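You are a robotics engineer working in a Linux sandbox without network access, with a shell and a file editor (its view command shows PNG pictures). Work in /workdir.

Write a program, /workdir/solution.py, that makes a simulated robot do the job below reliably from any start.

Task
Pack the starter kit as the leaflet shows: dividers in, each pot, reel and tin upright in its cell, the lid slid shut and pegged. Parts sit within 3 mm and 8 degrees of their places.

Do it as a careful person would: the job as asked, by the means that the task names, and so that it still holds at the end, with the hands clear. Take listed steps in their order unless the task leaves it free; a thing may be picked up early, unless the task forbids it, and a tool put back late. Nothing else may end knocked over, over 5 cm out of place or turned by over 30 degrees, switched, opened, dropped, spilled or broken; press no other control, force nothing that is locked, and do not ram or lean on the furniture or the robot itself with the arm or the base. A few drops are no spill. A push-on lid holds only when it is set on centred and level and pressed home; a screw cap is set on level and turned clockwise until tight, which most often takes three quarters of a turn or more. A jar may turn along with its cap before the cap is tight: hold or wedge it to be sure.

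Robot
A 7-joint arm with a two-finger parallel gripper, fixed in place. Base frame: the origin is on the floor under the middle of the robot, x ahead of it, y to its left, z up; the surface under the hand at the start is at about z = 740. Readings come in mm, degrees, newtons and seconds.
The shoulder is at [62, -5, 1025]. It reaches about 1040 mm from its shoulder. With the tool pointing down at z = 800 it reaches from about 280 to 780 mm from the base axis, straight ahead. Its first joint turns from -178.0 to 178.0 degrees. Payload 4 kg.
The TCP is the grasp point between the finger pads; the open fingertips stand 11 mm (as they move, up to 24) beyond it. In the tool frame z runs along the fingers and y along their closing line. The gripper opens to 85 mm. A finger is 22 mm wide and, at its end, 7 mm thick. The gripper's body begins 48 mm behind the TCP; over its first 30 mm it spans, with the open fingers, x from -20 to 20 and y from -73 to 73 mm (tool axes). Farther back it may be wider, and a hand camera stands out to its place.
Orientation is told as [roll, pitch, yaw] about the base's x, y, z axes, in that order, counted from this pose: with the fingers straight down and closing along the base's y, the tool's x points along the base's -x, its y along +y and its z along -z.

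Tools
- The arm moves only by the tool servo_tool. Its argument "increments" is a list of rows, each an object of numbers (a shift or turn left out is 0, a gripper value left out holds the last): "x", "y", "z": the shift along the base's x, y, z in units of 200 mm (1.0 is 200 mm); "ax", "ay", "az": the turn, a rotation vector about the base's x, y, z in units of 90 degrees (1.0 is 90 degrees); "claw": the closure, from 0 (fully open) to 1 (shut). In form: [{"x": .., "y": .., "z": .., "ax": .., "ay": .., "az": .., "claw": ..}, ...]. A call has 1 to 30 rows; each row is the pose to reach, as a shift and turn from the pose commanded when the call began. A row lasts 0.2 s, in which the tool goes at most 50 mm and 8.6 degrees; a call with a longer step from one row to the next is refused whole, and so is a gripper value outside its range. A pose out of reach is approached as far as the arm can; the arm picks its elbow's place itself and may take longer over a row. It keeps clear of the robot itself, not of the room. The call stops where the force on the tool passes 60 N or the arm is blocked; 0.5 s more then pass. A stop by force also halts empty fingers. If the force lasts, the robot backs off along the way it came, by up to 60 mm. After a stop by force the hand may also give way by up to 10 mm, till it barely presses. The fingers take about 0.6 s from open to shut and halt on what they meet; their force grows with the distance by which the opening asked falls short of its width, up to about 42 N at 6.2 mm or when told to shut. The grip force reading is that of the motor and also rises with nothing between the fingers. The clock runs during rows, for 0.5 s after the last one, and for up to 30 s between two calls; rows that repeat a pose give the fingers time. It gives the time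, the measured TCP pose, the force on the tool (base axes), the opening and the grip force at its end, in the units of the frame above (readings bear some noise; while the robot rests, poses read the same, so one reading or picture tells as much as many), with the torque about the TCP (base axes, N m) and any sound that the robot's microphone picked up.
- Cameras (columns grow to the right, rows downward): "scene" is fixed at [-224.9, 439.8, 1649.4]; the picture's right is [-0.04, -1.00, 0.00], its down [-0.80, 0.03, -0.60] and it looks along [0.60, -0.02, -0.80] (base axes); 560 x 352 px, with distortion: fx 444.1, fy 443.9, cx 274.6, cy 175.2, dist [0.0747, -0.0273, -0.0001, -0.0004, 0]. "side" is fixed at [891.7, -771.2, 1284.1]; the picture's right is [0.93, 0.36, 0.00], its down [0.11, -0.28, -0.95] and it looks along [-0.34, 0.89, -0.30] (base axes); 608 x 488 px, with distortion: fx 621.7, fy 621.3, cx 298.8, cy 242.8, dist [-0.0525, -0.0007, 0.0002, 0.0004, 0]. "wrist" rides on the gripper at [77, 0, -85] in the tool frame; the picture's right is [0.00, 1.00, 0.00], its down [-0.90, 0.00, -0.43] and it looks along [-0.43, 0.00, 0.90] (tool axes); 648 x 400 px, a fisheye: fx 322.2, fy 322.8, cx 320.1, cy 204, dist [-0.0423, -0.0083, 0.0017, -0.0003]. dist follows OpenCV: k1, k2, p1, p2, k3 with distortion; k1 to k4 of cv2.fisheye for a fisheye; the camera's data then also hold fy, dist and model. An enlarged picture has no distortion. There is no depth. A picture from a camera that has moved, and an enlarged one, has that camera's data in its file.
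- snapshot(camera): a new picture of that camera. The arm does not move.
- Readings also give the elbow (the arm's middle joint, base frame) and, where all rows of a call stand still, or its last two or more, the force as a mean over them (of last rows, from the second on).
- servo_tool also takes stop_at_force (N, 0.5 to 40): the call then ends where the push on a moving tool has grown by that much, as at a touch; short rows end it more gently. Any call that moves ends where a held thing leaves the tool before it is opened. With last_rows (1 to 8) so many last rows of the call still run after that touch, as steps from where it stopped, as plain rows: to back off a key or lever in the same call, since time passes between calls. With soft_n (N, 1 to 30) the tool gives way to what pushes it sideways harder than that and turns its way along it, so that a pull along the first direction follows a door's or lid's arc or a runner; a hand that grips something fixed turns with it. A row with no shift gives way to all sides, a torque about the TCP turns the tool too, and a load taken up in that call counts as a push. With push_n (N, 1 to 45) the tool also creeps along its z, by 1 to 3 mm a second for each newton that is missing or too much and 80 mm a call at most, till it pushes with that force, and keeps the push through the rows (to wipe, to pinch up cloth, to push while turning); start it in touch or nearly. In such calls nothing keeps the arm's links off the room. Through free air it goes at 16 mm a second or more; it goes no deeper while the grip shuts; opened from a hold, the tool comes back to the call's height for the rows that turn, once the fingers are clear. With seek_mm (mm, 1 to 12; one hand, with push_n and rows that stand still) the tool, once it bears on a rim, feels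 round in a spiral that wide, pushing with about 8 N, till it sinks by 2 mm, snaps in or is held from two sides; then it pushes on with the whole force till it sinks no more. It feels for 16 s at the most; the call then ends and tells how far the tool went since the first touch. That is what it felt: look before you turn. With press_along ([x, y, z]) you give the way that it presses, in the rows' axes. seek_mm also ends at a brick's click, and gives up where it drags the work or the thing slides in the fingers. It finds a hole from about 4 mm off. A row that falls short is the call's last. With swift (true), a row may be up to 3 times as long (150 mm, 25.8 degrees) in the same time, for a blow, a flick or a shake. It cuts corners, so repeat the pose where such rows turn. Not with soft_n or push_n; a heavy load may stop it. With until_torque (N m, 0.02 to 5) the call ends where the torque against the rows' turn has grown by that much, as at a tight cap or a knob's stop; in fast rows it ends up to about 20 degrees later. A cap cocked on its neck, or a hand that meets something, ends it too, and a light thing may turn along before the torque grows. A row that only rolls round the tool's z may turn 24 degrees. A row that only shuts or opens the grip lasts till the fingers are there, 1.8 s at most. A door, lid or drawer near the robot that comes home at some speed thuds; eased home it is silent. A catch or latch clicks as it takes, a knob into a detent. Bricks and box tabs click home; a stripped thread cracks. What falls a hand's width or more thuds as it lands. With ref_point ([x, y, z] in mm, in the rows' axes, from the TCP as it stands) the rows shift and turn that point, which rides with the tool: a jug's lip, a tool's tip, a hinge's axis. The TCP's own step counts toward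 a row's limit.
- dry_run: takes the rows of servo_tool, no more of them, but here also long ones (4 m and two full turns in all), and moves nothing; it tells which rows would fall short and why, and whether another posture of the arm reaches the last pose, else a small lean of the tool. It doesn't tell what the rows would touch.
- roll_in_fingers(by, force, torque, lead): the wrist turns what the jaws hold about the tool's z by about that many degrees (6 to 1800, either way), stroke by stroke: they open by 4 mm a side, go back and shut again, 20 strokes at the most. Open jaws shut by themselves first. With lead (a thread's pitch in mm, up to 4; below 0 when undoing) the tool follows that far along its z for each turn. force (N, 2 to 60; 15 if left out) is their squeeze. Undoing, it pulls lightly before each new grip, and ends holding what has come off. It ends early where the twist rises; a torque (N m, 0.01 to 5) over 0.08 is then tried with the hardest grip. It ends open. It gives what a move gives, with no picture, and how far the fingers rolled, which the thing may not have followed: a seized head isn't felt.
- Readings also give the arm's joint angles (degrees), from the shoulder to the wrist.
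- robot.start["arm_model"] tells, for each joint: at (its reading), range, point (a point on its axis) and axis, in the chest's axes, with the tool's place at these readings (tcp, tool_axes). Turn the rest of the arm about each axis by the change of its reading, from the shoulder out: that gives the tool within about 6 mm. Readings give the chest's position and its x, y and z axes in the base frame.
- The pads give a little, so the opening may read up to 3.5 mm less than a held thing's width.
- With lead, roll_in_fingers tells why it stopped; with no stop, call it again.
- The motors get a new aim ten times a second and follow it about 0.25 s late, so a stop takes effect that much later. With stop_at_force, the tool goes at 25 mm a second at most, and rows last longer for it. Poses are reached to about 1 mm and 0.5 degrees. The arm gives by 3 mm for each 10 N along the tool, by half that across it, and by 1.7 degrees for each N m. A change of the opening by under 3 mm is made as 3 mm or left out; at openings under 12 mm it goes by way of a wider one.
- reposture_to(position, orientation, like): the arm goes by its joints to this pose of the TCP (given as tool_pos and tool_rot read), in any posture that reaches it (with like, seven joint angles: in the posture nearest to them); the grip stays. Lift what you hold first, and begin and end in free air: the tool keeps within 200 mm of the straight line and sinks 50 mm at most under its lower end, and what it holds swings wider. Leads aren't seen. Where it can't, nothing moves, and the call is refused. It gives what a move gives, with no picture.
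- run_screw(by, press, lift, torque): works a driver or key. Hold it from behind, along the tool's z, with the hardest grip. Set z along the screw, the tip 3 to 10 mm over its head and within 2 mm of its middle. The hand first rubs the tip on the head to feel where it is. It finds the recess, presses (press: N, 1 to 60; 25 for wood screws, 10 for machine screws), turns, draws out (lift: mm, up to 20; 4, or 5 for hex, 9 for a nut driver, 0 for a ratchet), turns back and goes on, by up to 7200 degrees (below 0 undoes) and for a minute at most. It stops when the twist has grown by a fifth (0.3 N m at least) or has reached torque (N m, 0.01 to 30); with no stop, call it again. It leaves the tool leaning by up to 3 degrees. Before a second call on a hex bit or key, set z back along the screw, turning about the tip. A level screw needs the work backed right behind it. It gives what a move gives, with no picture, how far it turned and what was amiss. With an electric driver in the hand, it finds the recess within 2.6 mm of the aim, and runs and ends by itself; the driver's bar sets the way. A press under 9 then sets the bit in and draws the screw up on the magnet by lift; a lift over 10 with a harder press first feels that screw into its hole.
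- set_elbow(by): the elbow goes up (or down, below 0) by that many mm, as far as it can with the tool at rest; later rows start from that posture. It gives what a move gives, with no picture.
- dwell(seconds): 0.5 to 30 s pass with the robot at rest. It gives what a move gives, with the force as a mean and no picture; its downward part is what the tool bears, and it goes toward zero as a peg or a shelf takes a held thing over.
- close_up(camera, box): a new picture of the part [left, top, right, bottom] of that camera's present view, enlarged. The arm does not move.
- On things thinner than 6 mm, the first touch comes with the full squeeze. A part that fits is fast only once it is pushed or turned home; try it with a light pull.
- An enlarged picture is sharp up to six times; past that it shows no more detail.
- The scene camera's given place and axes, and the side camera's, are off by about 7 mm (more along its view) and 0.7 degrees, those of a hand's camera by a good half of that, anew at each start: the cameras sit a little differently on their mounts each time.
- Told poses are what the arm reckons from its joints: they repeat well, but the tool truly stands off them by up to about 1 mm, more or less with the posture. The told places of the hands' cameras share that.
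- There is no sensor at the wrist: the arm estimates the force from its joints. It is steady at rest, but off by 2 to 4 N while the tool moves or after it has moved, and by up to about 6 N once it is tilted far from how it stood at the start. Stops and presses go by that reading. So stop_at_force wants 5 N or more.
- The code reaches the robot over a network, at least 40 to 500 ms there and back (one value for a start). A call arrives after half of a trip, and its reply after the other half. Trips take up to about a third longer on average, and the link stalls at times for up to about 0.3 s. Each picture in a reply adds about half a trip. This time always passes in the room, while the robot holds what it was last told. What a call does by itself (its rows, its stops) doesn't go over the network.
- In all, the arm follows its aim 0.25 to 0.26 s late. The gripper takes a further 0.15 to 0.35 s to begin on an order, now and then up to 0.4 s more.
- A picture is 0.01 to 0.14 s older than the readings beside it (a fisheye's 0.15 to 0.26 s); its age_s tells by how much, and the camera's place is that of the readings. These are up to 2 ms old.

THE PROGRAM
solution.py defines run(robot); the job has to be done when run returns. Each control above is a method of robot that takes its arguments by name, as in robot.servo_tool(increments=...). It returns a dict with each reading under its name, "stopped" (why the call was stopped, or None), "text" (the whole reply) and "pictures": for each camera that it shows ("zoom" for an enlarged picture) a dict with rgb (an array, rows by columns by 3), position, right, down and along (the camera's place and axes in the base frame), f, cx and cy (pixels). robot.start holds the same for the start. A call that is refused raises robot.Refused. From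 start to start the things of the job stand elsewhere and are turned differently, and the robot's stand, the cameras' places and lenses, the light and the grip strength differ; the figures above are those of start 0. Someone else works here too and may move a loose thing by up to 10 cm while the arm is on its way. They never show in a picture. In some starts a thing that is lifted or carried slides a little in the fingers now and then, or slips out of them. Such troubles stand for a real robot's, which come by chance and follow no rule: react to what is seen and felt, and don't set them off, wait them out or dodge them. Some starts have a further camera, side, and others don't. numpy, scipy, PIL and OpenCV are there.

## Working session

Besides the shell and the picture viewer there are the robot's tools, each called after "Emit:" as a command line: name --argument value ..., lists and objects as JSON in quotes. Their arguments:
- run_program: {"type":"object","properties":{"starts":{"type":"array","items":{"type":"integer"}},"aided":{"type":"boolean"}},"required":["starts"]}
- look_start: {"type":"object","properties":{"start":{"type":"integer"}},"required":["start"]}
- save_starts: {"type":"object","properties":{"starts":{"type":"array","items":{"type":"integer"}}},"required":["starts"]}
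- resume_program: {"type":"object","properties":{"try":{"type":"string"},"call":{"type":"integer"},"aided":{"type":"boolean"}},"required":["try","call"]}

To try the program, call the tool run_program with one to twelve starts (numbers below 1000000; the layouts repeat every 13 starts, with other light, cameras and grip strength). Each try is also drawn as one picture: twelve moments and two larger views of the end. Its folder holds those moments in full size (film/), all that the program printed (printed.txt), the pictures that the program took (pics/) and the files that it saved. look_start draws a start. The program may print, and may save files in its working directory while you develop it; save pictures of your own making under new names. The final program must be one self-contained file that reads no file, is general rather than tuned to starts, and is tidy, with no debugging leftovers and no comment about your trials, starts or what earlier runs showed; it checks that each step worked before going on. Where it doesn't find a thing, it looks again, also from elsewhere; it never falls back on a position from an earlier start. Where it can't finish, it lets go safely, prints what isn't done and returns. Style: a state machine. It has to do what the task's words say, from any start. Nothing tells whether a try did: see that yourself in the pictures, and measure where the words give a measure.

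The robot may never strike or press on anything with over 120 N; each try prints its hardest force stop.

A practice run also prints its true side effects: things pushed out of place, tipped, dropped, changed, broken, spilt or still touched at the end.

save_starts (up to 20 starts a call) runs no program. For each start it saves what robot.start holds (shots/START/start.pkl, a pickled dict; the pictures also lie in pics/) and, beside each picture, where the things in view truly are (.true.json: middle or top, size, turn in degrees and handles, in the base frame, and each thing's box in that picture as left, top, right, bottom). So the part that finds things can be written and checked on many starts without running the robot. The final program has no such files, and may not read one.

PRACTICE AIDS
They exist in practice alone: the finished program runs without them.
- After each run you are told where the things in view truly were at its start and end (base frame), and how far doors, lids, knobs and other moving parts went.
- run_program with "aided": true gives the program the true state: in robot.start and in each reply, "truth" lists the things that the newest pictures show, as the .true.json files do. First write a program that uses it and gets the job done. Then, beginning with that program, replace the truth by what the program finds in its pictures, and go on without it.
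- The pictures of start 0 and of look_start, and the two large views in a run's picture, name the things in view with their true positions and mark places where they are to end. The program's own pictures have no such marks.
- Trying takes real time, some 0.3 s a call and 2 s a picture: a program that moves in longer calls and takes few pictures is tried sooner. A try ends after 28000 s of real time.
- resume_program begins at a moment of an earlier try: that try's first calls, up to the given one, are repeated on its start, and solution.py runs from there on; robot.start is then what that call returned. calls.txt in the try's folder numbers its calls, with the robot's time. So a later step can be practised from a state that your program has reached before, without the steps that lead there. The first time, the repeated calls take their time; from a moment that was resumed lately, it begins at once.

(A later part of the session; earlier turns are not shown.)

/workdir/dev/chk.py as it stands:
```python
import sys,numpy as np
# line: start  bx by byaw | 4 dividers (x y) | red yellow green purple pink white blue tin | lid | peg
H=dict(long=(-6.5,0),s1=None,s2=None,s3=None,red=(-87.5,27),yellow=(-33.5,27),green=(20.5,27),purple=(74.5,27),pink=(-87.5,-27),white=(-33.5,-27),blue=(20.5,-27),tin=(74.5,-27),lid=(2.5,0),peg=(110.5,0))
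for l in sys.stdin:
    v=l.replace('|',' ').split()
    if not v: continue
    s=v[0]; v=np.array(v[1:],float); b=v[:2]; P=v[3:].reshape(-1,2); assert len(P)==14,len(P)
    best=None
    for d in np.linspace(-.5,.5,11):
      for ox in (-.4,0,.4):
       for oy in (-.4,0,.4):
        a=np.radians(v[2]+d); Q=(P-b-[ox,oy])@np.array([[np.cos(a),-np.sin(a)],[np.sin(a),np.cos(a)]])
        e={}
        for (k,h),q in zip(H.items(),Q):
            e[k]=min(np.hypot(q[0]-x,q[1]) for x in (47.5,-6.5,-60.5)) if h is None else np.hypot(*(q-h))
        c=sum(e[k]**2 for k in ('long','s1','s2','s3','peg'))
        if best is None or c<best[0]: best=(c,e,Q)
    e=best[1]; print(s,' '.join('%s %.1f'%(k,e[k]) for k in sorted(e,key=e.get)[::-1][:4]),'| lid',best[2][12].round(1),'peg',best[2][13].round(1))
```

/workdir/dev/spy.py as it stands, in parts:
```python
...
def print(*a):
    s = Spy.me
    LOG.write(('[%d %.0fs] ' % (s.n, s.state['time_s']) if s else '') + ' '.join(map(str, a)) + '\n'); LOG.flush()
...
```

View /workdir/v/ends.png

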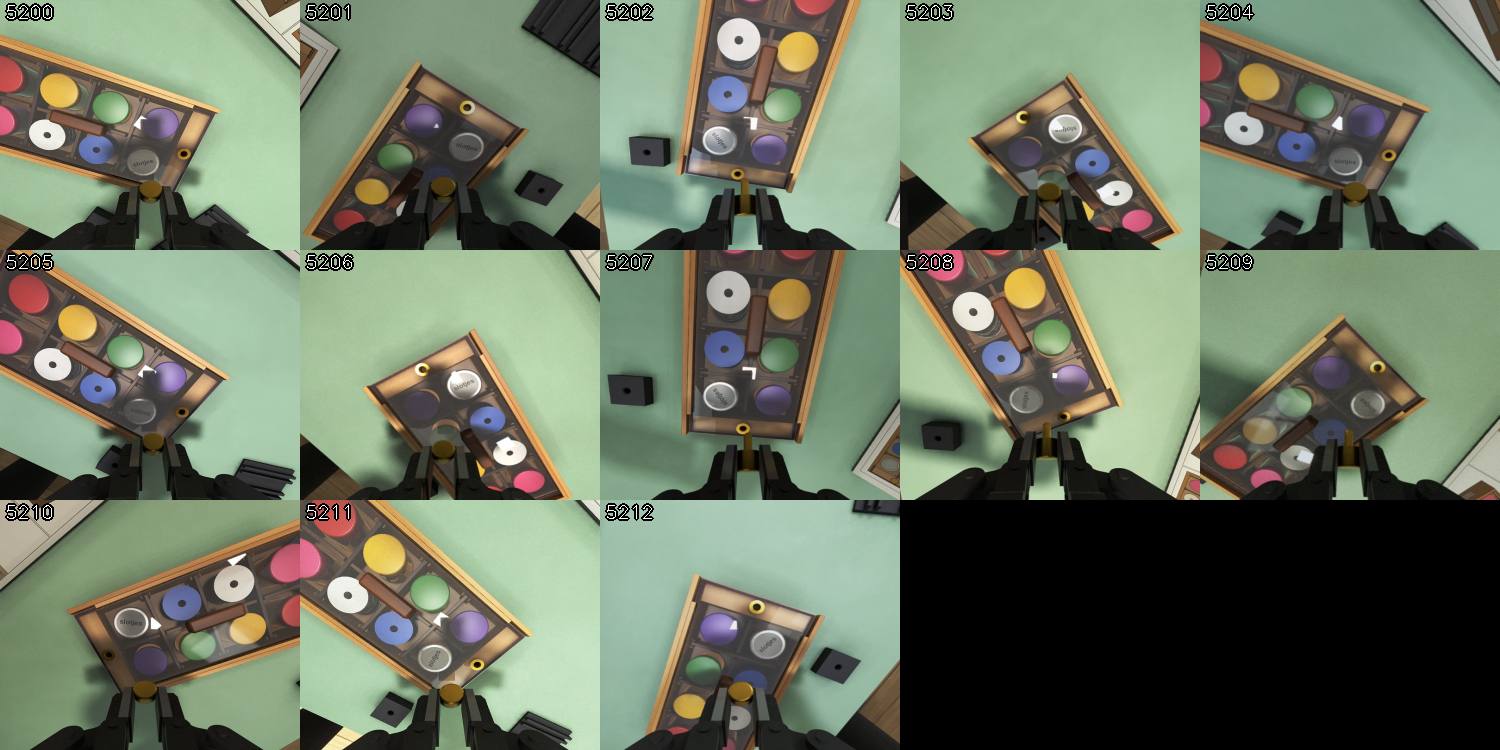

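```bash
cd /workdir; ls runs/054_start5212/film; python - <<'E'
import cv2,json,glob
im=cv2.imread(sorted(glob.glob('/workdir/runs/054_start5212/film/*'))[-1]); print(im.shape)
print(cv2.imread('/workdir/runs/054_start5212/film.png').shape)
E
cat > dev/ends.py <<'E'
import sys,glob,cv2,numpy as np
# the widest wrist view of the packed box: the picture with the most of the eight cap colours, among the last ones
tiles=[]
for d in sys.argv[1:]:
    im=cv2.imread(d+'/film.png')[600:,640:]
    f=sorted(glob.glob(d+'/pics/*_zoom.png'),key=lambda s:int(s.split('/')[-1].split('_')[0]))[-14:]
    def score(p):
        h=cv2.cvtColor(cv2.resize(cv2.imread(p),(300,250)),cv2.COLOR_BGR2HSV).astype(int); H,S,V=h.transpose(2,0,1)
        ms=[((H<4)|(H>175))&(S>130)&(V>90),(H>160)&(H<173)&(S>110)&(V>120),(H>125)&(H<145)&(S>60)&(V>60),(H>105)&(H<120)&(S>80)&(V>80),(H>18)&(H<28)&(S>150)&(V>150)]
        return min(m.sum() for m in ms)
    t=cv2.resize(cv2.imread(max(f,key=score)),(300,250),interpolation=cv2.INTER_AREA)
    cv2.putText(t,d.split('start')[-1],(5,18),0,.6,(0,0,0),3); cv2.putText(t,d.split('start')[-1],(5,18),0,.6,(255,255,255),1)
    tiles.append(t)
while len(tiles)%5: tiles.append(0*tiles[0])
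cv2.imwrite('/workdir/v/ends.png',np.vstack([np.hstack(tiles[i:i+5]) for i in range(0,len(tiles),5)]))
E
python dev/ends.py runs/052* runs/053* runs/054*
```

```text
00_0s.png
01_23s.png
02_67s.png
03_92s.png
04_119s.png
05_149s.png
06_212s.png
07_268s.png
08_337s.png
09_424s.png
10_602s.png
11_698s.png
(400, 640, 3)
(1000, 1280, 3)
```

View /workdir/v/ends.png

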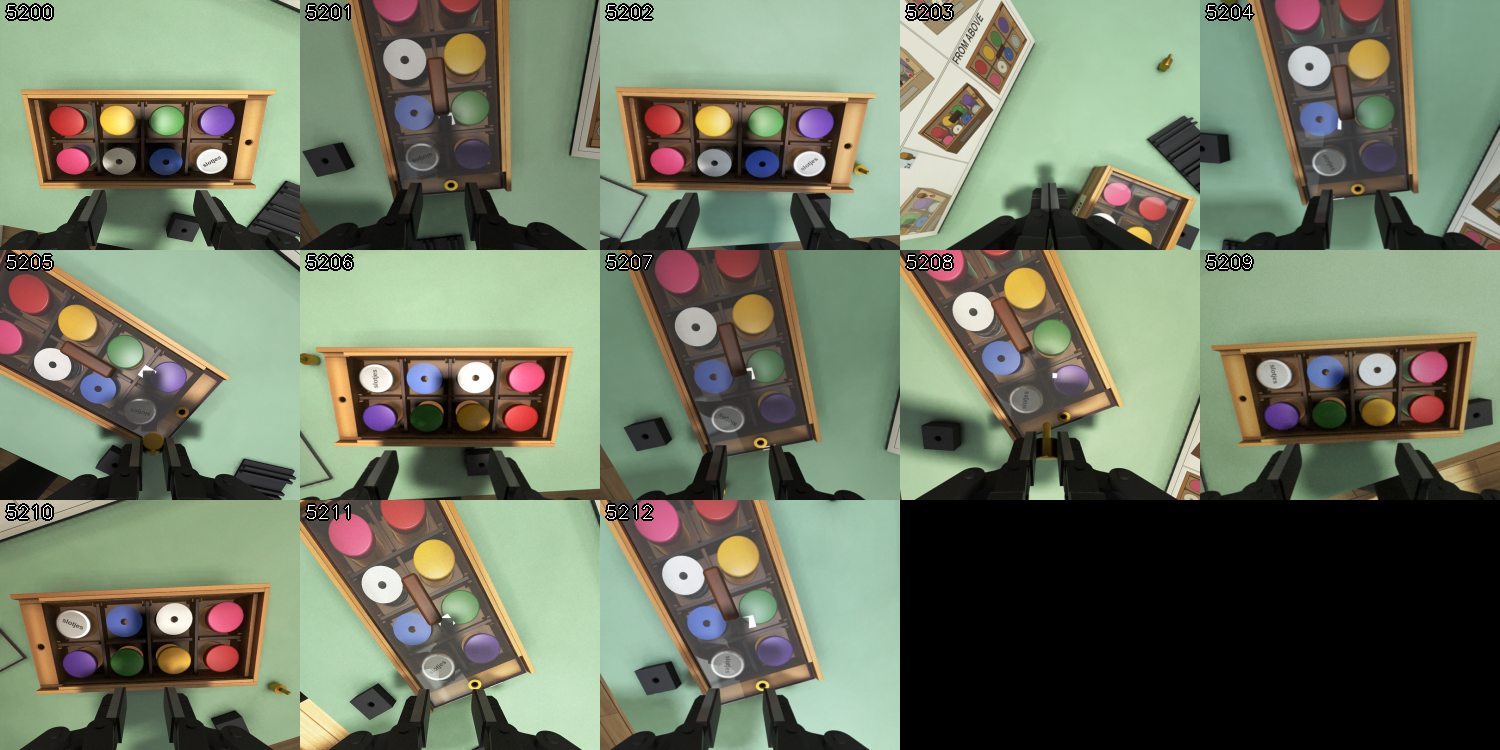

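Emit:
run_program --starts '[81237,193404,305571,417738,529905]'

```text
start 81237: the program ran to its end; ended at 1245 s after 556 calls; force stops 0; side effects: none; picture: runs/055_start81237/film.png
truly, at the start (base frame, mm): kit box middle [493.0, 476.0, 771.0], turned 50.0 degrees; long divider middle [594.0, 287.0, 759.0], turned -54.0 degrees; short divider middle [507.0, 223.0, 759.0], turned -54.0 degrees; short divider middle [536.0, 244.0, 759.0], turned -54.0 degrees; short divider middle [565.0, 265.0, 759.0], turned -54.0 degrees; red bead pot middle [437.0, 582.0, 760.0], turned -34.0 degrees; yellow bead pot middle [194.0, 477.0, 760.0], turned -61.0 degrees; green bead pot middle [260.0, 786.0, 760.0], turned -126.0 degrees; purple bead pot middle [348.0, 519.0, 760.0], turned 90.0 degrees; pink bead pot middle [209.0, 629.0, 760.0], turned -156.0 degrees; white thread reel middle [279.0, 449.0, 760.0], turned 38.0 degrees; blue thread reel middle [311.0, 610.0, 760.0], turned -22.0 degrees; clasp tin middle [254.0, 692.0, 759.0], turned -173.0 degrees; sliding lid middle [745.0, 323.0, 752.0], turned -46.0 degrees; locking peg middle [308.0, 411.0, 756.0], turned -111.0 degrees; peg block middle [410.0, 325.0, 751.0], turned -45.0 degrees
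truly, at the end (base frame, mm): kit box middle [442.0, 492.0, 771.0], turned -30.0 degrees; long divider middle [436.0, 495.0, 762.0], turned -30.0 degrees; short divider middle [483.0, 468.0, 762.0], turned 60.0 degrees; short divider middle [437.0, 495.0, 762.0], turned 61.0 degrees; short divider middle [389.0, 521.0, 762.0], turned 61.0 degrees; red bead pot middle [380.0, 558.0, 768.0], turned -150.0 degrees; yellow bead pot middle [426.0, 532.0, 768.0], turned -160.0 degrees; green bead pot middle [473.0, 506.0, 768.0], turned -117.0 degrees; purple bead pot middle [520.0, 478.0, 768.0], turned 35.0 degrees; pink bead pot middle [354.0, 511.0, 768.0], turned 42.0 degrees; white thread reel middle [400.0, 484.0, 768.0], turned 13.0 degrees; blue thread reel middle [447.0, 459.0, 768.0], turned 73.0 degrees; clasp tin middle [494.0, 431.0, 767.0], turned 5.0 degrees; sliding lid middle [444.0, 491.0, 804.0], turned -30.0 degrees; locking peg middle [538.0, 437.0, 796.0], turned -159.0 degrees; peg block middle [410.0, 325.0, 751.0], turned -45.0 degrees
Trouble: the short divider slipped out of the fingers.
Trouble: the arm fell short of its goal.
Trouble: the pink pot slipped out of the fingers.
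Trouble: the pink pot slipped out of the fingers.
Trouble: the lid slipped out of the fingers.
The kit is packed, shut and pegged.

start 193404: the program ran to its end; ended at 624 s after 292 calls; force stops 0; side effects: none; picture: runs/055_start193404/film.png
truly, at the start (base frame, mm): kit box middle [437.0, 300.0, 771.0], turned 135.0 degrees; long divider middle [586.0, 110.0, 759.0], turned -73.0 degrees; short divider middle [482.0, 79.0, 759.0], turned -73.0 degrees; short divider middle [517.0, 89.0, 759.0], turned -73.0 degrees; short divider middle [551.0, 100.0, 759.0], turned -73.0 degrees; red bead pot middle [142.0, 395.0, 760.0], turned -45.0 degrees; yellow bead pot middle [598.0, 385.0, 760.0], turned 55.0 degrees; green bead pot middle [97.0, 622.0, 760.0], turned 61.0 degrees; purple bead pot middle [264.0, 490.0, 760.0], turned -39.0 degrees; pink bead pot middle [223.0, 401.0, 760.0], turned 128.0 degrees; white thread reel middle [290.0, 554.0, 760.0], turned -20.0 degrees; blue thread reel middle [455.0, 520.0, 760.0], turned 49.0 degrees; clasp tin middle [257.0, 325.0, 759.0], turned 48.0 degrees; sliding lid middle [784.0, 154.0, 752.0], turned 125.0 degrees; locking peg middle [646.0, 325.0, 756.0], turned -54.0 degrees; divider rack middle [534.0, 95.0, 746.0], turned -73.0 degrees
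truly, at the end (base frame, mm): kit box middle [437.0, 302.0, 771.0], turned 135.0 degrees; long divider middle [442.0, 297.0, 762.0], turned -45.0 degrees; short divider middle [403.0, 335.0, 762.0], turned 46.0 degrees; short divider middle [442.0, 297.0, 762.0], turned -135.0 degrees; short divider middle [480.0, 259.0, 762.0], turned -135.0 degrees; red bead pot middle [479.0, 222.0, 768.0], turned -10.0 degrees; yellow bead pot middle [442.0, 259.0, 768.0], turned 63.0 degrees; green bead pot middle [403.0, 297.0, 768.0], turned 35.0 degrees; purple bead pot middle [366.0, 335.0, 768.0], turned -115.0 degrees; pink bead pot middle [518.0, 260.0, 768.0], turned -155.0 degrees; white thread reel middle [479.0, 296.0, 768.0], turned -67.0 degrees; blue thread reel middle [440.0, 335.0, 768.0], turned 14.0 degrees; clasp tin middle [403.0, 373.0, 767.0], turned -161.0 degrees; sliding lid middle [436.0, 304.0, 804.0], turned 135.0 degrees; locking peg middle [359.0, 380.0, 796.0], turned 154.0 degrees; peg block middle [410.0, 184.0, 751.0], turned -45.0 degrees
The kit is packed, shut and pegged.

start 305571: the program ran to its end; ended at 933 s after 463 calls; force stops 0; side effects: none; picture: runs/055_start305571/film.png
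truly, at the start (base frame, mm): kit box middle [462.0, 365.0, 771.0], turned 129.0 degrees; long divider middle [653.0, 177.0, 759.0], turned -42.0 degrees; short divider middle [580.0, 97.0, 759.0], turned -42.0 degrees; short divider middle [604.0, 123.0, 759.0], turned -42.0 degrees; short divider middle [628.0, 150.0, 759.0], turned -42.0 degrees; red bead pot middle [283.0, 652.0, 760.0], turned -124.0 degrees; yellow bead pot middle [345.0, 606.0, 760.0], turned 116.0 degrees; green bead pot middle [240.0, 421.0, 760.0], turned 21.0 degrees; purple bead pot middle [247.0, 548.0, 760.0], turned 87.0 degrees; pink bead pot middle [596.0, 389.0, 760.0], turned 63.0 degrees; white thread reel middle [166.0, 659.0, 760.0], turned 31.0 degrees; blue thread reel middle [307.0, 326.0, 760.0], turned 159.0 degrees; clasp tin middle [195.0, 489.0, 759.0], turned 86.0 degrees; sliding lid middle [770.0, 227.0, 752.0], turned -50.0 degrees; locking peg middle [397.0, 528.0, 756.0], turned 80.0 degrees; peg block middle [410.0, 255.0, 751.0], turned -45.0 degrees
truly, at the end (base frame, mm): kit box middle [462.0, 367.0, 771.0], turned 129.0 degrees; long divider middle [466.0, 362.0, 762.0], turned -51.0 degrees; short divider middle [466.0, 362.0, 762.0], turned -141.0 degrees; short divider middle [432.0, 404.0, 762.0], turned 39.0 degrees; short divider middle [500.0, 320.0, 762.0], turned -141.0 degrees; red bead pot middle [497.0, 283.0, 768.0], turned -129.0 degrees; yellow bead pot middle [463.0, 326.0, 768.0], turned -10.0 degrees; green bead pot middle [428.0, 366.0, 768.0], turned 22.0 degrees; purple bead pot middle [394.0, 407.0, 768.0], turned 21.0 degrees; pink bead pot middle [537.0, 317.0, 768.0], turned -158.0 degrees; white thread reel middle [504.0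, 358.0, 768.0], turned -11.0 degrees; blue thread reel middle [470.0, 400.0, 768.0], turned 132.0 degrees; clasp tin middle [436.0, 442.0, 767.0], turned 51.0 degrees; sliding lid middle [460.0, 368.0, 804.0], turned 129.0 degrees; locking peg middle [393.0, 453.0, 796.0], turned 43.0 degrees; peg block middle [410.0, 255.0, 751.0], turned -45.0 degrees
Trouble: the short divider slipped out of the fingers.
Trouble: stopped on the way: stopped in row 1: the held thing left the tool; the commanded pose is now the measured one.
Trouble: the yellow pot slipped out of the fingers.
Trouble: the fingers did not close on the pink pot.
Trouble: the peg slipped out of the fingers.
Trouble: no room or reach to take the peg.
The kit is packed, shut and pegged.

start 417738: the program ran to its end; ended at 1551 s after 682 calls; force stops 0; side effects: none; picture: runs/055_start417738/film.png
truly, at the start (base frame, mm): kit box middle [419.0, 424.0, 771.0], turned 43.0 degrees; long divider middle [744.0, 128.0, 759.0], turned -51.0 degrees; short divider middle [659.0, 60.0, 759.0], turned -51.0 degrees; short divider middle [687.0, 83.0, 759.0], turned -51.0 degrees; short divider middle [715.0, 105.0, 759.0], turned -51.0 degrees; red bead pot middle [305.0, 472.0, 760.0], turned 108.0 degrees; yellow bead pot middle [353.0, 640.0, 760.0], turned 83.0 degrees; green bead pot middle [224.0, 500.0, 760.0], turned -19.0 degrees; purple bead pot middle [329.0, 568.0, 760.0], turned 175.0 degrees; pink bead pot middle [222.0, 586.0, 760.0], turned 48.0 degrees; white thread reel middle [258.0, 692.0, 760.0], turned 52.0 degrees; blue thread reel middle [495.0, 587.0, 760.0], turned -157.0 degrees; clasp tin middle [443.0, 658.0, 759.0], turned -167.0 degrees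; sliding lid middle [756.0, 282.0, 752.0], turned -40.0 degrees; locking peg middle [571.0, 219.0, 756.0], turned -65.0 degrees; peg block middle [481.0, 255.0, 751.0], turned -45.0 degrees
truly, at the end (base frame, mm): kit box middle [455.0, 424.0, 771.0], turned 113.0 degrees; long divider middle [458.0, 418.0, 762.0], turned -67.0 degrees; short divider middle [437.0, 468.0, 762.0], turned 23.0 degrees; short divider middle [458.0, 418.0, 762.0], turned 23.0 degrees; short divider middle [479.0, 369.0, 762.0], turned -157.0 degrees; red bead pot middle [464.0, 333.0, 768.0], turned 115.0 degrees; yellow bead pot middle [443.0, 383.0, 768.0], turned 72.0 degrees; green bead pot middle [423.0, 433.0, 768.0], turned -166.0 degrees; purple bead pot middle [401.0, 483.0, 768.0], turned 122.0 degrees; pink bead pot middle [513.0, 355.0, 768.0], turned 131.0 degrees; white thread reel middle [493.0, 404.0, 768.0], turned -78.0 degrees; blue thread reel middle [472.0, 454.0, 768.0], turned 126.0 degrees; clasp tin middle [451.0, 503.0, 767.0], turned -175.0 degrees; sliding lid middle [454.0, 427.0, 804.0], turned 113.0 degrees; locking peg middle [413.0, 526.0, 796.0], turned -168.0 degrees; warp roller middle [980.0, -174.0, 758.0], turned -45.0 degrees
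Trouble: the peg is not home.
Trouble: no room or reach to look.
Trouble: the peg was not found.
Trouble: the peg was not found.
Trouble: the peg was not found.
Trouble: the peg was not found.
Trouble: the peg was not found.
Trouble: the peg was not found.
Trouble: the peg was not found.
Trouble: the peg was not found.
Trouble: the peg was not found.
Trouble: the peg was not found.
Trouble: the peg was not found.
Not done: peg.

start 529905: the program ran to its end; ended at 724 s after 344 calls; force stops 0; side effects: none; picture: runs/055_start529905/film.png
truly, at the start (base frame, mm): kit box middle [538.0, 285.0, 771.0], turned -40.0 degrees; long divider middle [729.0, 52.0, 759.0], turned -25.0 degrees; short divider middle [683.0, -46.0, 759.0], turned -25.0 degrees; short divider middle [698.0, -13.0, 759.0], turned -25.0 degrees; short divider middle [714.0, 20.0, 759.0], turned -25.0 degrees; red bead pot middle [314.0, 398.0, 760.0], turned 126.0 degrees; yellow bead pot middle [470.0, 586.0, 760.0], turned -48.0 degrees; green bead pot middle [315.0, 503.0, 760.0], turned 169.0 degrees; purple bead pot middle [414.0, 540.0, 760.0], turned -106.0 degrees; pink bead pot middle [480.0, 665.0, 760.0], turned 71.0 degrees; white thread reel middle [549.0, 512.0, 760.0], turned -75.0 degrees; blue thread reel middle [374.0, 451.0, 760.0], turned -78.0 degrees; clasp tin middle [307.0, 301.0, 759.0], turned 126.0 degrees; sliding lid middle [954.0, 156.0, 752.0], turned 149.0 degrees; locking peg middle [571.0, 451.0, 756.0], turned 141.0 degrees; peg block middle [516.0, 148.0, 751.0], turned -45.0 degrees
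truly, at the end (base frame, mm): kit box middle [539.0, 285.0, 771.0], turned -40.0 degrees; long divider middle [534.0, 289.0, 762.0], turned -39.0 degrees; short divider middle [576.0, 255.0, 762.0], turned 50.0 degrees; short divider middle [534.0, 290.0, 762.0], turned 51.0 degrees; short divider middle [492.0, 323.0, 762.0], turned 50.0 degrees; red bead pot middle [489.0, 361.0, 768.0], turned 118.0 degrees; yellow bead pot middle [531.0, 326.0, 768.0], turned -77.0 degrees; green bead pot middle [572.0, 294.0, 768.0], turned 123.0 degrees; purple bead pot middle [613.0, 260.0, 768.0], turned -174.0 degrees; pink bead pot middle [455.0, 320.0, 768.0], turned -165.0 degrees; white thread reel middle [497.0, 286.0, 768.0], turned -140.0 degrees; blue thread reel middle [539.0, 253.0, 768.0], turned -116.0 degrees; clasp tin middle [580.0, 217.0, 767.0], turned 87.0 degrees; sliding lid middle [541.0, 284.0, 804.0], turned -40.0 degrees; locking peg middle [625.0, 215.0, 796.0], turned 119.0 degrees; peg block middle [516.0, 148.0, 751.0], turned -45.0 degrees
Trouble: the clasp tin slipped out of the fingers.
The kit is packed, shut and pegged.
```

```bash
cd /workdir; python dev/chk.py <<'E'
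81237 442 492 -30 | 436 495 483 468 437 495 389 521 | 380 558 426 532 473 506 520 478 354 511 400 484 447 459 494 431 | 444 491 | 538 437
193404 437 302 135 | 442 297 403 335 442 297 480 259 | 479 222 442 259 403 297 366 335 518 260 479 296 440 335 403 373 | 436 304 | 359 380
305571 462 367 129 | 466 362 466 362 432 404 500 320 | 497 283 463 326 428 366 394 407 537 317 504 358 470 400 436 442 | 460 368 | 393 453
417738 455 424 113 | 458 418 437 468 458 418 479 369 | 464 333 443 383 423 433 401 483 513 355 493 404 472 454 451 503 | 454 427 | 413 526
529905 539 285 -40 | 534 289 576 255 534 290 492 323 | 489 361 531 326 572 294 613 260 455 320 497 286 539 253 580 217 | 541 284 | 625 215
E
sed -n 290,345p runs/055_start417738/calls.txt | tr '\n' ';'; cat src/g_hunt.py
```

```text
81237 pink 1.5 blue 1.1 green 1.1 white 0.8 | lid [2.  0.5] peg [ 1.104e+02 -1.000e-01]
193404 blue 1.6 red 1.6 white 1.3 pink 1.2 | lid [ 2.4 -1. ] peg [110.6  -0.3]
305571 yellow 2.3 red 1.6 pink 1.5 purple 1.2 | lid [2.  0.9] peg [ 1.103e+02 -1.000e-01]
417738 pink 1.4 purple 0.7 tin 0.7 lid 0.5 | lid [2.9 0.3] peg [110.1  -0.3]
529905 blue 2.3 purple 1.7 yellow 1.3 green 1.2 | lid [2.2 0.5] peg [110.9   0.7]
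290 625.5 s servo_tool;291 628.9 s servo_tool;292 629.2 s close_up;293 635.8 s servo_tool;294 637.1 s servo_tool;295 638.7 s servo_tool;296 641.0 s servo_tool;297 641.2 s close_up;298 645.3 s servo_tool;299 645.6 s close_up;300 647.7 s servo_tool;301 652.3 s servo_tool;302 657.6 s servo_tool;303 660.1 s set_elbow;304 660.4 s close_up;305 662.5 s servo_tool;306 663.9 s servo_tool;307 665.3 s servo_tool;308 673.3 s servo_tool;309 675.1 s servo_tool;310 676.3 s servo_tool;311 678.0 s servo_tool;312 682.9 s servo_tool;313 683.2 s close_up;314 685.9 s servo_tool;315 691.3 s servo_tool;316 691.5 s close_up;317 693.7 s servo_tool;318 695.1 s servo_tool;319 696.5 s servo_tool;320 702.1 s servo_tool;321 702.4 s close_up;322 706.4 s servo_tool;323 709.4 s servo_tool;324 710.7 s servo_tool;325 712.3 s servo_tool;326 713.9 s servo_tool;327 717.9 s servo_tool;328 721.9 s servo_tool;329 723.6 s servo_tool;330 725.4 s servo_tool;331 727.4 s servo_tool;332 730.8 s servo_tool;333 731.1 s close_up;334 733.8 s servo_tool;335 734.1 s close_up;336 736.4 s servo_tool;337 736.7 s close_up;338 739.2 s servo_tool;339 741.5 s reposture_to;340 741.8 s close_up;341 744.3 s servo_tool;342 744.6 s close_up;343 746.9 s servo_tool;344 747.2 s close_up;345 750.0 s servo_tool;

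# ---------------------------------------------------------------- finding a part that has fallen

QUARTER_TURNS = Rotation.create_group("O")
LOOK_ALIKES = {"red": ("red", "pink"), "pink": ("red", "pink"), "brass": ("yellow", "green"),
               "brown": (*HUES, "white", "brown")}


def turned_about(shape, pose, rotation):
    """The pose, turned about the part's centre by a rotation in the base frame."""
    return Pose(pose(shape.centre), rotation @ pose.R) @ Pose(-shape.centre)


def turned_over(shape, pose):
    return turned_about(shape, pose, turn(180 * pose.R[:, 0]))


def lowest(shape, pose):
    """The height of the part's lowest point."""
    return min(body.placed(pose).lowest() for body in shape.bulk)


def level_play(shape, pose, shift, twist):
    """The play of a part that stays on its level support; None if it is aslant."""
    upward = np.abs(pose.R[2]) > 0.998
    if upward.any():
        return np.r_[shift * ~upward, twist * upward * (not upward[2] or not isinstance(shape, Round))]


def roughness(views, pose, skin, solids):
    """How much more speckled than the whole picture the views are on these patches of a part at this pose."""
    values, normals = [2.0], unit(skin[:, 3:]) @ pose.R.T
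    for view in views:
        points = pose(skin[:, :3])
        points = points[((unit(view.camera.p - points) * normals).sum(1) > 0.5) & view.sees(points, solids)]
        grey = np.log(view.image.mean(2) + 20)
        detail = cv2.blur(np.abs(cv2.GaussianBlur(grey, (0, 0), 0.8) - cv2.GaussianBlur(grey, (0, 0), 2)), (3, 3))
        values += list(detail[tuple(view.project(points).round().astype(int).T[::-1])] / np.median(detail))
    return float(np.mean(values))


class Hunt:
    """Finds a part that may lie any way: first by its coloured silhouette in several views, then by its edges."""

    def __init__(self, scene, part, views):
        self.scene, self.views, self.home = scene, views, part.home
        self.shape = shape = part.shape
        self.mirrors = isinstance(shape, Pot) and shape.is_tin
        self.skin = np.vstack([body.skin() for body in shape.solids or shape.bulk]) - [*shape.centre, 0, 0, 0]
        spread = (self.skin[:, :3] ** 2).max(0)
        self.turns = np.degrees(1 / np.sqrt(spread.sum() - spread))  # about each axis: what moves its ends by 1 mm
        others = [(other.shape.colour, body.placed(other.pose)) for other in scene.parts
                  if other is not part and other.pose is not None for body in other.shape.solids or other.shape.bulk]
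        self.solids = scene.walls() + [body for _, body in others]
        alike = [body for colour, body in others if colour in LOOK_ALIKES.get(shape.colour, [shape.colour])]
        if scene.leaflet is not None:
            alike += [body.placed(scene.leaflet) for body in LEAFLET]
        if part is scene.peg and scene.lid.pose is not None:
            alike.append(Column(7.5, 1, scene.lid.pose @ Pose(Lid.RING)))
        self.gains = [self.gain(view, part, alike) for view in views]

    def gain(self, view, part, alike):
        """A picture of how much each pixel speaks for the part being there, or against it."""
        scene, colour = self.scene, self.shape.colour
        box, walls = view.cover([Box.OUTSIDE.placed(scene.box)], 5), view.cover(scene.walls())
        things = view.cover(scene.things([part]), 5)
        floor = view.cover([Box.OUTSIDE.placed(scene.box)]) > walls
        gain, likely = view.mask(colour.replace("white", "grey")), 0.45 * view.mask("other")
        if colour in BEADS:
            gain = np.where(floor, view.mask("pale " + colour), gain)
        if colour == "white":
            gain = gain * (1 - things * view.mask("dark"))
        if colour == "brown":
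            likely, grey = 0.8 * view.mask("dark"), view.image.mean(2)
            if floor.any():
                gain = gain * (1 - floor * ramp(grey / np.percentile(grey[floor], 75), 0.65, 0.9))
        gain = np.maximum.reduce([gain, likely * (1 - box) * (1 - things), 0.3 * view.cover(self.solids, 1)]) - 0.4
        gain = np.where(view.cover(alike, 2), gain.clip(-0.1, 0), gain)
        gain *= (1 - view.cover(view.fingers, 3)) * scene.table.shows_in(view)
        return cv2.GaussianBlur(np.pad(gain[2:-2, 2:-2], 2), (0, 0), 1.5)

    def lookups(self, points, pictures):
        for view, picture in zip(self.views, pictures):
            index = np.rint(view.project(points)).clip(0, len(picture) - 1).astype(int)
            yield view, picture[index[..., 1], index[..., 0]]

    def seeds(self, middle, span, step):
        """The points round the middle that have the part's colour in the views that see them."""
        steps = np.arange(-span / 2, span / 2, step)
        points = np.stack(np.meshgrid(middle[0] + steps, middle[1] + steps, TABLE + np.arange(2, 105, step)), -1)
        points = points.reshape(-1, 3)
        points = points[self.scene.table.inside[self.scene.table.cells(points)]]
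        gains = np.array([gain for _, gain in self.lookups(points, self.gains)])
        return points[((gains > 0.1).sum(0) >= 2) & (gains.sum(0) > 0.2 * (gains != 0).sum(0))]

    def scores(self, centres, axes):
        """For each guess: the coloured area within its silhouettes less the rest, and their whole area."""
        points, normals = self.skin[:, :3] @ axes.swapaxes(1, 2) + centres[:, None], unit(self.skin[:, 3:])
        score = area = 0
        for view, gain in self.lookups(points, self.gains):
            sight = unit(view.camera.p - centres)
            facing = np.maximum((sight[:, None] @ axes)[:, 0] @ normals.T, 0)
            shown = facing * np.linalg.norm(self.skin[:, 3:], axis=1) / len(self.views)
            if self.mirrors:  # where it mirrors the table it has no colour of its own
                shown *= ramp(2 * facing * (axes[:, 2] @ normals.T) - sight[:, 2:], -0.1, 0.3)
            score, area = score + (shown * gain).sum(1), area + shown.sum(1)
        return score - 20 * np.maximum(TABLE - 1 - points[..., 2].min(1), 0), area

    def guesses(self, middle, span, step):
        """Likely poses round the middle. What one round has explained doesn't count in the next."""
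        gains, poses = self.gains, []
        for _ in range(3):
            found = self.climb(self.seeds(middle, span, step))
            bodies = [body.placed(pose) for pose in found[:1] for body in self.shape.solids or self.shape.bulk]
            self.gains = [np.where(view.cover(bodies, 2), gain.clip(max=-0.1), gain)
                          for view, gain in zip(self.views, self.gains)]
            poses += found
        self.gains = gains
        return poses

    def climb(self, seeds, count=4000):
        """Tries many poses at the seeds and improves the best of them. Returns those that differ."""
        if not len(seeds):
            return []
        random = np.random.default_rng(0)
        centres = seeds[random.integers(len(seeds), size=count)]
        axes = (Rotation.from_rotvec(np.outer(random.uniform(0, 2 * np.pi, count), Z))
                * Rotation.from_rotvec(random.normal(size=(count, 3)) * 0.4 * random.random((count, 1)))
                * QUARTER_TURNS[random.integers(len(QUARTER_TURNS), size=count)]).as_matrix()
        scores, _ = self.scores(centres, axes)
        for kept, size in zip(np.geomspace(150, 24, 28).astype(int), np.geomspace(12, 0.6, 28)):
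            best = np.argsort(-scores)[:kept]
            steps = random.normal(size=(kept, 12, 6)) * size * (random.random((kept, 12, 6)) < 0.5)
            steps[:, 0] = 0
            centres = (centres[best, None] + steps[..., :3] @ axes[best].swapaxes(1, 2)).reshape(-1, 3)
            twists = Rotation.from_rotvec(steps[..., 3:].reshape(-1, 3) * self.turns, degrees=True)
            axes = np.repeat(axes[best], 12, 0) @ twists.as_matrix()
            scores, _ = self.scores(centres, axes)
            best = scores.reshape(kept, 12).argmax(1) + 12 * np.arange(kept)
            centres, axes, scores = centres[best], axes[best], scores[best]
        poses = []
        for index in np.argsort(-scores):
            pose = Pose(centres[index], axes[index]) @ Pose(-self.shape.centre)
            if all(self.apart(pose, other) > 3 for other in poses):
                poses.append(pose)
        return poses[:3]

    def apart(self, a, b):
        """How far the part's surface at one pose lies from the part at the other, at most."""
        points = b.inv()(a(self.skin[:, :3] + self.shape.centre))
        return np.abs(np.min([body.distance(points) for body in self.shape.solids or self.shape.bulk], 0)).max()

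    def squared(self, pose):
        """Poses like this one in which the part stands or lies level."""
        shape = self.shape
        if isinstance(shape, Divider):
            downs = [Y * np.copysign(1, -pose.R[2, 1]), Z * np.copysign(1, -pose.R[2, 2])]
            return [turned_about(shape, pose, swing(pose.R @ down, -Z)) for down in downs]
        if isinstance(shape, Lid):
            return [turned_about(shape, pose, swing(pose.R[:, 2], Z))]
        turns = [np.eye(3)] + [turn(yaw * Z) @ turn(90 * Y) for yaw in range(0, 180, 20)]
        poses = [Pose(pose(shape.centre), axes) @ Pose(-shape.centre) for axes in turns]
        return poses + [turned_over(shape, pose) for pose in (poses if isinstance(shape, Peg) else poses[:1])]

    def outlined(self, pose):
        """The clear lid, turned about its knob till its outline lies on the dark lines in the views. Either end."""
        pose, = self.squared(pose)
        angles = itertools.product(range(-39, 40, 3), range(-39, 40, 3), range(-12, 13, 2))
        turns = Rotation.from_euler("xyz", list(angles), degrees=True).as_matrix()
        rim = np.array([(114 * x, 53 * y, 3) for x in np.linspace(-1, 1, 13) for y in np.linspace(-1, 1, 7)
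                        if max(abs(x), abs(y)) == 1]) - Lid.centre
        points = pose(rim @ turns.swapaxes(1, 2) + Lid.centre)
        lines = [cv2.GaussianBlur(view.mask("line") * (1 - view.cover(view.fingers, 3)), (0, 0), 3)
                 for view in self.views]
        score = sum(np.sqrt(line.clip(0, 0.3)).sum(1) for _, line in self.lookups(points, lines))
        best = Pose(pose(Lid.centre), pose.R @ turns[score.argmax()]) @ Pose(-Lid.centre)
        return [best @ end for end in ENDS]

    def in_box(self):
        """The ways in which the part may sit in the box."""
        if isinstance(self.shape, Lid):
            return [self.scene.box @ level((x, 0, Box.LEDGE)) for x in range(0, 220, 12)]
        if not isinstance(self.shape, Pot):
            return [self.scene.box @ self.home]
        cells = [self.scene.box @ pot.home for pot in self.scene.pots if not pot.packed]
        return [cell @ level(Pot.centre, yaw) @ Pose(R=turn(tip * Y)) @ Pose(-Pot.centre)
                for cell in cells for yaw, tip in ((0, 0), (0, 90), (90, 90), (0, 180))]

    def fitted(self, pose, play, bonus=0.0):
        """The pose fitted to the edges, after its merit: the share of its edges plus that of its colour."""
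        shape = self.shape.over_wood() if isinstance(self.shape, Divider) else self.shape
        if np.count_nonzero(play) < 5:
            pose = search(shape, pose, self.views, play, self.solids)
        pose, share = fit(shape, pose, self.views, play, 1.5 if np.count_nonzero(play) < 5 else 3, self.solids)
        colour = np.divide(*self.scores(pose(shape.centre)[None], pose.R[None]))[0]
        surface = pose(self.skin[::4, :3] + shape.centre)
        seen = sum(view.sees(surface, self.solids).mean() for view in self.views)
        pose.dbg = share, colour, seen  #D
        return (share * ramp(colour, -0.06, 0.1) + colour + bonus) * min(1, seen), pose

    def resting(self, pose):
        """Fits a level pose; near the table or the floor of the box it is taken to rest there."""
        gap = lowest(self.shape, pose) - self.scene.ground(pose(self.shape.centre))
        play = level_play(self.shape, pose, 6, 6 * self.turns.clip(0, 2))
        if -9 < gap < 9:
            return self.fitted(pose.raised(-gap), play, 0.12)
        return self.fitted(pose, np.r_[6, 6, 6, play[3:]], 0.06)

    def likeness(self, pose):
        """How well the marks that tell the part's sides apart agree with this pose."""
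        shape = self.shape
        if isinstance(shape, Lid):
            return ring_share(pose, self.views)
        if isinstance(shape, Divider):
            heights = np.array([19, 22, 25]) if shape.notches else np.array([3, 6, 9])
            notches = [(x + beside, side, z, 0, side, np.sign(z - 14) / 2) for x in shape.notches or [0]
                       for beside in np.arange(-3, 3.1, 0.5) for z in heights for side in (-2, 2)]
            return roughness(self.views, pose, np.array(notches), self.solids)
        top = pose @ Pose(shape.height * Z)
        facing = [view for view in self.views if unit(view.camera.p - top.p) @ top.R[:, 2] > 0.4]
        if shape.is_tin:
            label = np.vstack([radius * RIM_POINTS for radius in range(2, 13, 2)])
            return amount(facing, "line", top(label), self.solids) - 0.04 * bool(facing)
        if abs(pose.R[2, 2]) > 0.8:
            middle, rim = (amount(facing, shape.colour, top(radius * RIM_POINTS), self.solids) for radius in (12, 17.5))
            return rim - 0.65 * middle  # the cap is wider than the beads
        cap = [[*shape.radius * out + z * Z, *out] for out in RIM_POINTS for z in (33, 35)]
        return -roughness(self.views, pose, np.array(cap), self.solids)

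    def oriented(self, pose):
        """Of the two poses with this outline, the one that the part is in."""
        shape = self.shape
        if isinstance(shape, Peg):
            return pose
        twin = pose @ (ENDS[1] if isinstance(shape, Lid) else Pose(shape.bulk[0].height * Z, turn(180 * X)))
        if isinstance(shape, Divider) and abs(pose.R[2, 2]) > 0.8 or isinstance(shape, Pot) and shape.is_reel:
            return max(pose, twin, key=lambda pose: pose.R[2, 2])
        print('likeness %.2f %.2f' % (self.likeness(pose), self.likeness(twin)))  #D
        return max(pose, twin, key=self.likeness)

    def find(self, middle, span=400.0, step=4.0):
        """The best fit round the middle, as (merit, pose)."""
        guesses = self.guesses(middle, span, step)
        if isinstance(self.shape, Lid):
            guesses = [pose for guess in guesses[::3] for pose in self.outlined(guess)]
        found = [self.fitted(guess, 4 * np.r_[1, 1, 1, self.turns]) for guess in guesses]
        poses = [pose for _, best in sorted(found, key=lambda entry: -entry[0])[:2] for pose in self.squared(best)]
        found += [self.resting(pose) for pose in poses + self.in_box()]
        merit, pose = max(found, key=lambda entry: entry[0])
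        self.dbg = pose.dbg  #D
        return merit, self.oriented(pose)
```

View /workdir/runs/055_start417738/film.png

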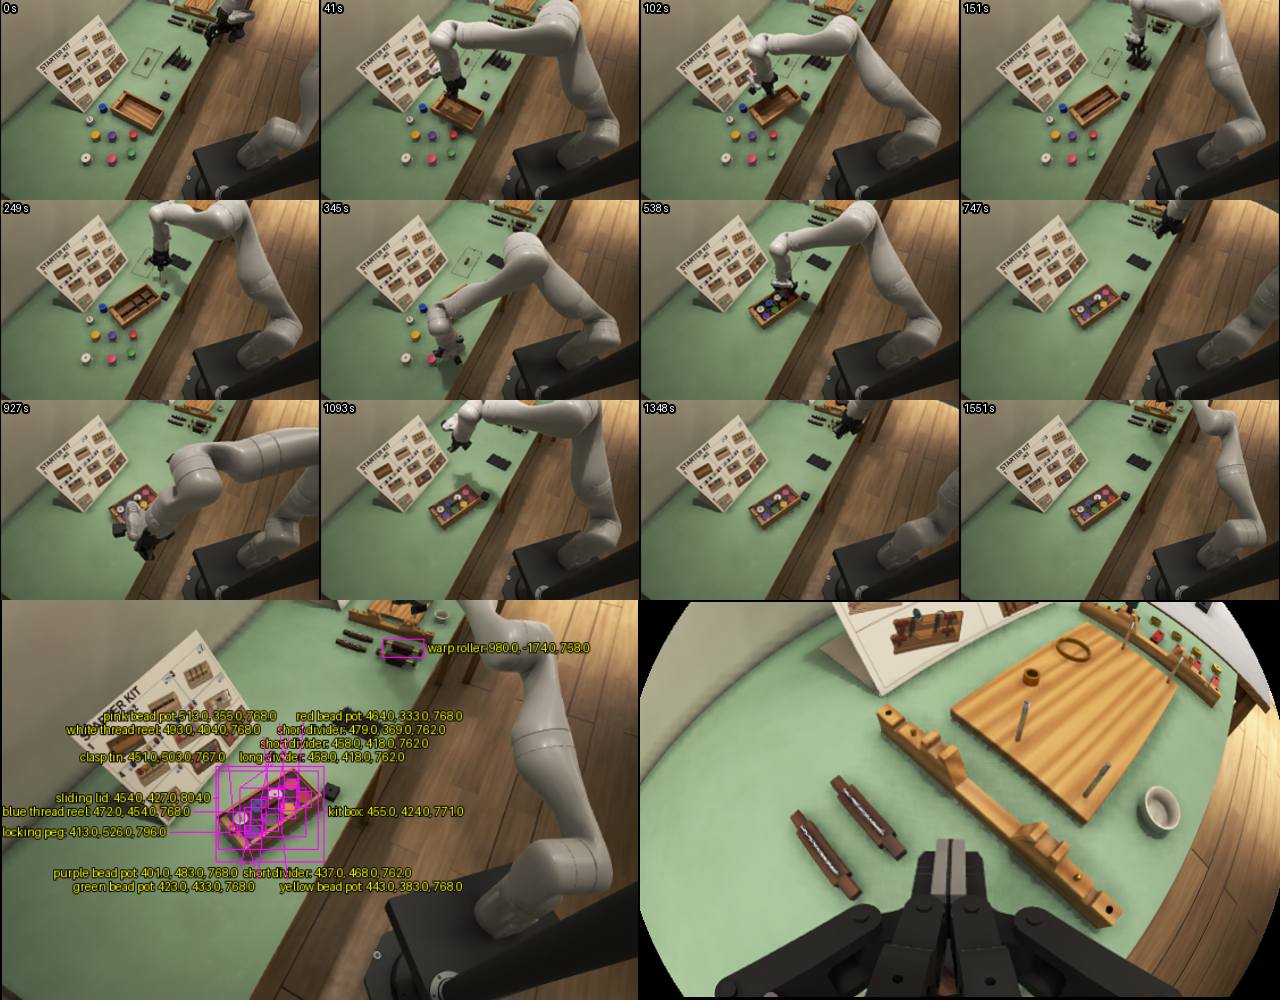

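```bash
cd /workdir; cat > solution.py <<'E'
def run(robot):
    print(robot.start['text'][:900])
E
```

```text
(no output)
```

Emit:
resume_program --try "055_start417738" --call 328

```text
start 417738: the program ran to its end; ended at 722 s after 0 calls; force stops 0; side effects: kb peg is still touched; picture: runs/056_start417738/film.png
truly, at the start (base frame, mm): kit box middle [419.0, 424.0, 771.0], turned 43.0 degrees; long divider middle [744.0, 128.0, 759.0], turned -51.0 degrees; short divider middle [659.0, 60.0, 759.0], turned -51.0 degrees; short divider middle [687.0, 83.0, 759.0], turned -51.0 degrees; short divider middle [715.0, 105.0, 759.0], turned -51.0 degrees; red bead pot middle [305.0, 472.0, 760.0], turned 108.0 degrees; yellow bead pot middle [353.0, 640.0, 760.0], turned 83.0 degrees; green bead pot middle [224.0, 500.0, 760.0], turned -19.0 degrees; purple bead pot middle [329.0, 568.0, 760.0], turned 175.0 degrees; pink bead pot middle [222.0, 586.0, 760.0], turned 48.0 degrees; white thread reel middle [258.0, 692.0, 760.0], turned 52.0 degrees; blue thread reel middle [495.0, 587.0, 760.0], turned -157.0 degrees; clasp tin middle [443.0, 658.0, 759.0], turned -167.0 degrees; sliding lid middle [756.0, 282.0, 752.0], turned -40.0 degrees; locking peg middle [571.0, 219.0, 756.0], turned -65.0 degrees; peg block middle [481.0, 255.0, 751.0], turned -45.0 degrees
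truly, at the end (base frame, mm): kit box middle [455.0, 424.0, 771.0], turned 113.0 degrees; long divider middle [458.0, 418.0, 762.0], turned -67.0 degrees; short divider middle [437.0, 468.0, 762.0], turned 23.0 degrees; short divider middle [458.0, 418.0, 762.0], turned 23.0 degrees; short divider middle [479.0, 369.0, 762.0], turned -157.0 degrees; red bead pot middle [464.0, 333.0, 768.0], turned 115.0 degrees; yellow bead pot middle [443.0, 383.0, 768.0], turned 72.0 degrees; green bead pot middle [423.0, 433.0, 768.0], turned -166.0 degrees; purple bead pot middle [401.0, 483.0, 768.0], turned 122.0 degrees; pink bead pot middle [513.0, 355.0, 768.0], turned 131.0 degrees; white thread reel middle [493.0, 404.0, 768.0], turned -78.0 degrees; blue thread reel middle [472.0, 454.0, 768.0], turned 126.0 degrees; clasp tin middle [451.0, 503.0, 767.0], turned -175.0 degrees; sliding lid middle [454.0, 427.0, 804.0], turned 113.0 degrees; locking peg middle [413.0, 526.0, 796.0], turned -168.0 degrees; peg block middle [481.0, 255.0, 751.0], turned -45.0 degrees
time_s: 721.9
tool_pos: [412.2, 527.3, 837.5]
tool_rot: [0.1, 0.1, -60.0]
force: [0.3, 1.2, 1.0]
moment: [-0.03, 0.34, 0.15]
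width: 0.0
grip_force: 24.5
joint angles: [58.1, 54.6, 4.8, 58.1, -4.3, 67.3, 66.3]
elbow: [246.0, 289.1, 1268.0]
joints allow a turn about the tool's z of: [270.0, -130.0]
chest position: [-0.0, -0.1, 1024.7]
chest axes: [[1.0, 0.0, 0.0], [0.0, 1.0, 0.0], [0.0, 0.0, 1.0]]
stopped in row 15: the force on the tool changed by as much as was asked; the commanded pose now lies on the row's line, as far along as the tool got
```

```bash
cd /workdir; ./build.sh; grep -n "class Peg" -A32 src/e_shapes.py; grep -n "def doubt" -B3 -A8 src/f_scene.py; ls runs/055_start417738/pics | sed -n '150,200p' | tr '\n' ' '
```

```text
2517 solution.py
216:class Peg(Round):
217-    """Origin on the tip of its shaft; z runs to its head."""
218-    radius, waists, height = 8.0, (22.5,), 32.0
219-    centre, colour = 25 * Z, "brass"
220-    bulk = [Column(3, 18), Column(radius, 14, Pose(18 * Z))]
221-
222-    def edges(self, eye):
223-        return np.vstack(round_outline(self.radius, 18, 30.8, eye, BLUER) + round_outline(3, 1.5, 17, eye, ANY))
224-
225-
226-class Part:
227-    """A thing to pack. home is its place in the box, pose where it was last seen (None if lost).
228-
229-    A part is in doubt if it may have fallen over; lost_at is where to look for it first.
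230-    """
231-
232-    def __init__(self, name, shape, home):
233-        self.name, self.shape, self.home = name, shape, home
234-        self.pose = self.lost_at = None
235-        self.packed = self.in_doubt = self.handled = False
236-
237-    @property
238-    def centre(self):
239-        return self.pose(self.shape.centre)
240-
241-    def doubt(self):
242-        self.in_doubt = True
243-        self.lost_at = self.lost_at if self.pose is None else self.centre
244-
245-
246-def kit_parts():
247-    """The parts and their places, in the order of the leaflet."""
248-    parts = [Part("long divider", Divider(211, (-54, 0, 54)), level((-6.5, 0, Box.FLOOR)))]
394_zoom.png 397_zoom.json 397_zoom.png 399_zoom.json 399_zoom.png 401_zoom.json 401_zoom.png 403_zoom.json 403_zoom.png 405_zoom.json 405_zoom.png 407_zoom.json 407_zoom.png 410_zoom.json 410_zoom.png 414_zoom.json 414_zoom.png 418_zoom.json 418_zoom.png 421_zoom.json 421_zoom.png 425_zoom.json 425_zoom.png 430_zoom.json 430_zoom.png 432_zoom.json 432_zoom.png 434_zoom.json 434_zoom.png 436_zoom.json 436_zoom.png 438_zoom.json 438_zoom.png 441_zoom.json 441_zoom.png 443_zoom.json 443_zoom.png 446_zoom.json 446_zoom.png 450_zoom.json 450_zoom.png 454_zoom.json 454_zoom.png 458_zoom.json 458_zoom.png 462_zoom.json 462_zoom.png 464_zoom.json 464_zoom.png 466_zoom.json 466_zoom.png 
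```

```bash
cd /workdir; sed -n 246,256p src/e_shapes.py; for d in runs/04[0-8]*; do grep -A3 "== press_peg" $d/log.txt | grep "press " | cut -c1-60; done | awk '{print $4, $5,$6,$7,$8}' | cut -c1-50 | sort -n | tr '\n' ';' | sed 's/\(\.[0-9][0-9]\)[0-9]*/\1/g'
```

```text
def kit_parts():
    """The parts and their places, in the order of the leaflet."""
    parts = [Part("long divider", Divider(211, (-54, 0, 54)), level((-6.5, 0, Box.FLOOR)))]
    parts += [Part("short divider", Divider(103), level((x, 0, Box.FLOOR), 90)) for x in (-60.5, -6.5, 47.5)]
    rows = {27: ("purple pot", "green pot", "yellow pot", "red pot"),
            -27: ("clasp tin", "blue reel", "white reel", "pink pot")}
    parts += [Part(name, Pot(name), level((x, y, Box.FLOOR)))
              for y, names in rows.items() for x, name in zip((74.5, 20.5, -33.5, -87.5), names)]
    return parts + [Part("lid", Lid(), level((2.5, 0, Box.LEDGE))), Part("peg", Peg(), level(Box.HOLE - 14 * Z))]
0.56 [-1.6 -3.7 12.2] None;0.56 [-3.4 -2.6 11.8] None;0.96 [-1.2 -0.1 0.2] stopped;1.16 [-3.2 -4. 14.1] None;1.26 [-2.4 -4.6 13.6] None;1.26 [-2.7 -4.2 13.1] None;1.36 [-1.8 -0.2 1.7] stopped;1.36 [-2. -4. 14.6] None;1.36 [-2.6 -4.3 12.6] None;1.46 [-1.8 -3.8 14. ];1.46 [-2.1 -3.4 13.5] None;1.46 [-3.6 -1.2 15.3] None;1.56 [-0.4 0.8 1.6] stopped;1.56 [-1.1 2.4 2. ];1.56 [-2.7 -2.7 12.5] None;1.56 [-4.6 -4.1 13.5] None;1.66 [ 0.2 -0.3 1.2];1.66 [ 1. -0.9 0.6];1.76 [-1.9 1.2 1.5] stopped;1.86 [0.7 0.3 1.5] stopped;2.06 [-0.3 0.5 0.3] stopped;2.06 [-4.7 0.8 15. ];2.16 [-0.5 -0.8 0.4] stopped;2.26 [ 0.6 -0.9 0.4];
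```

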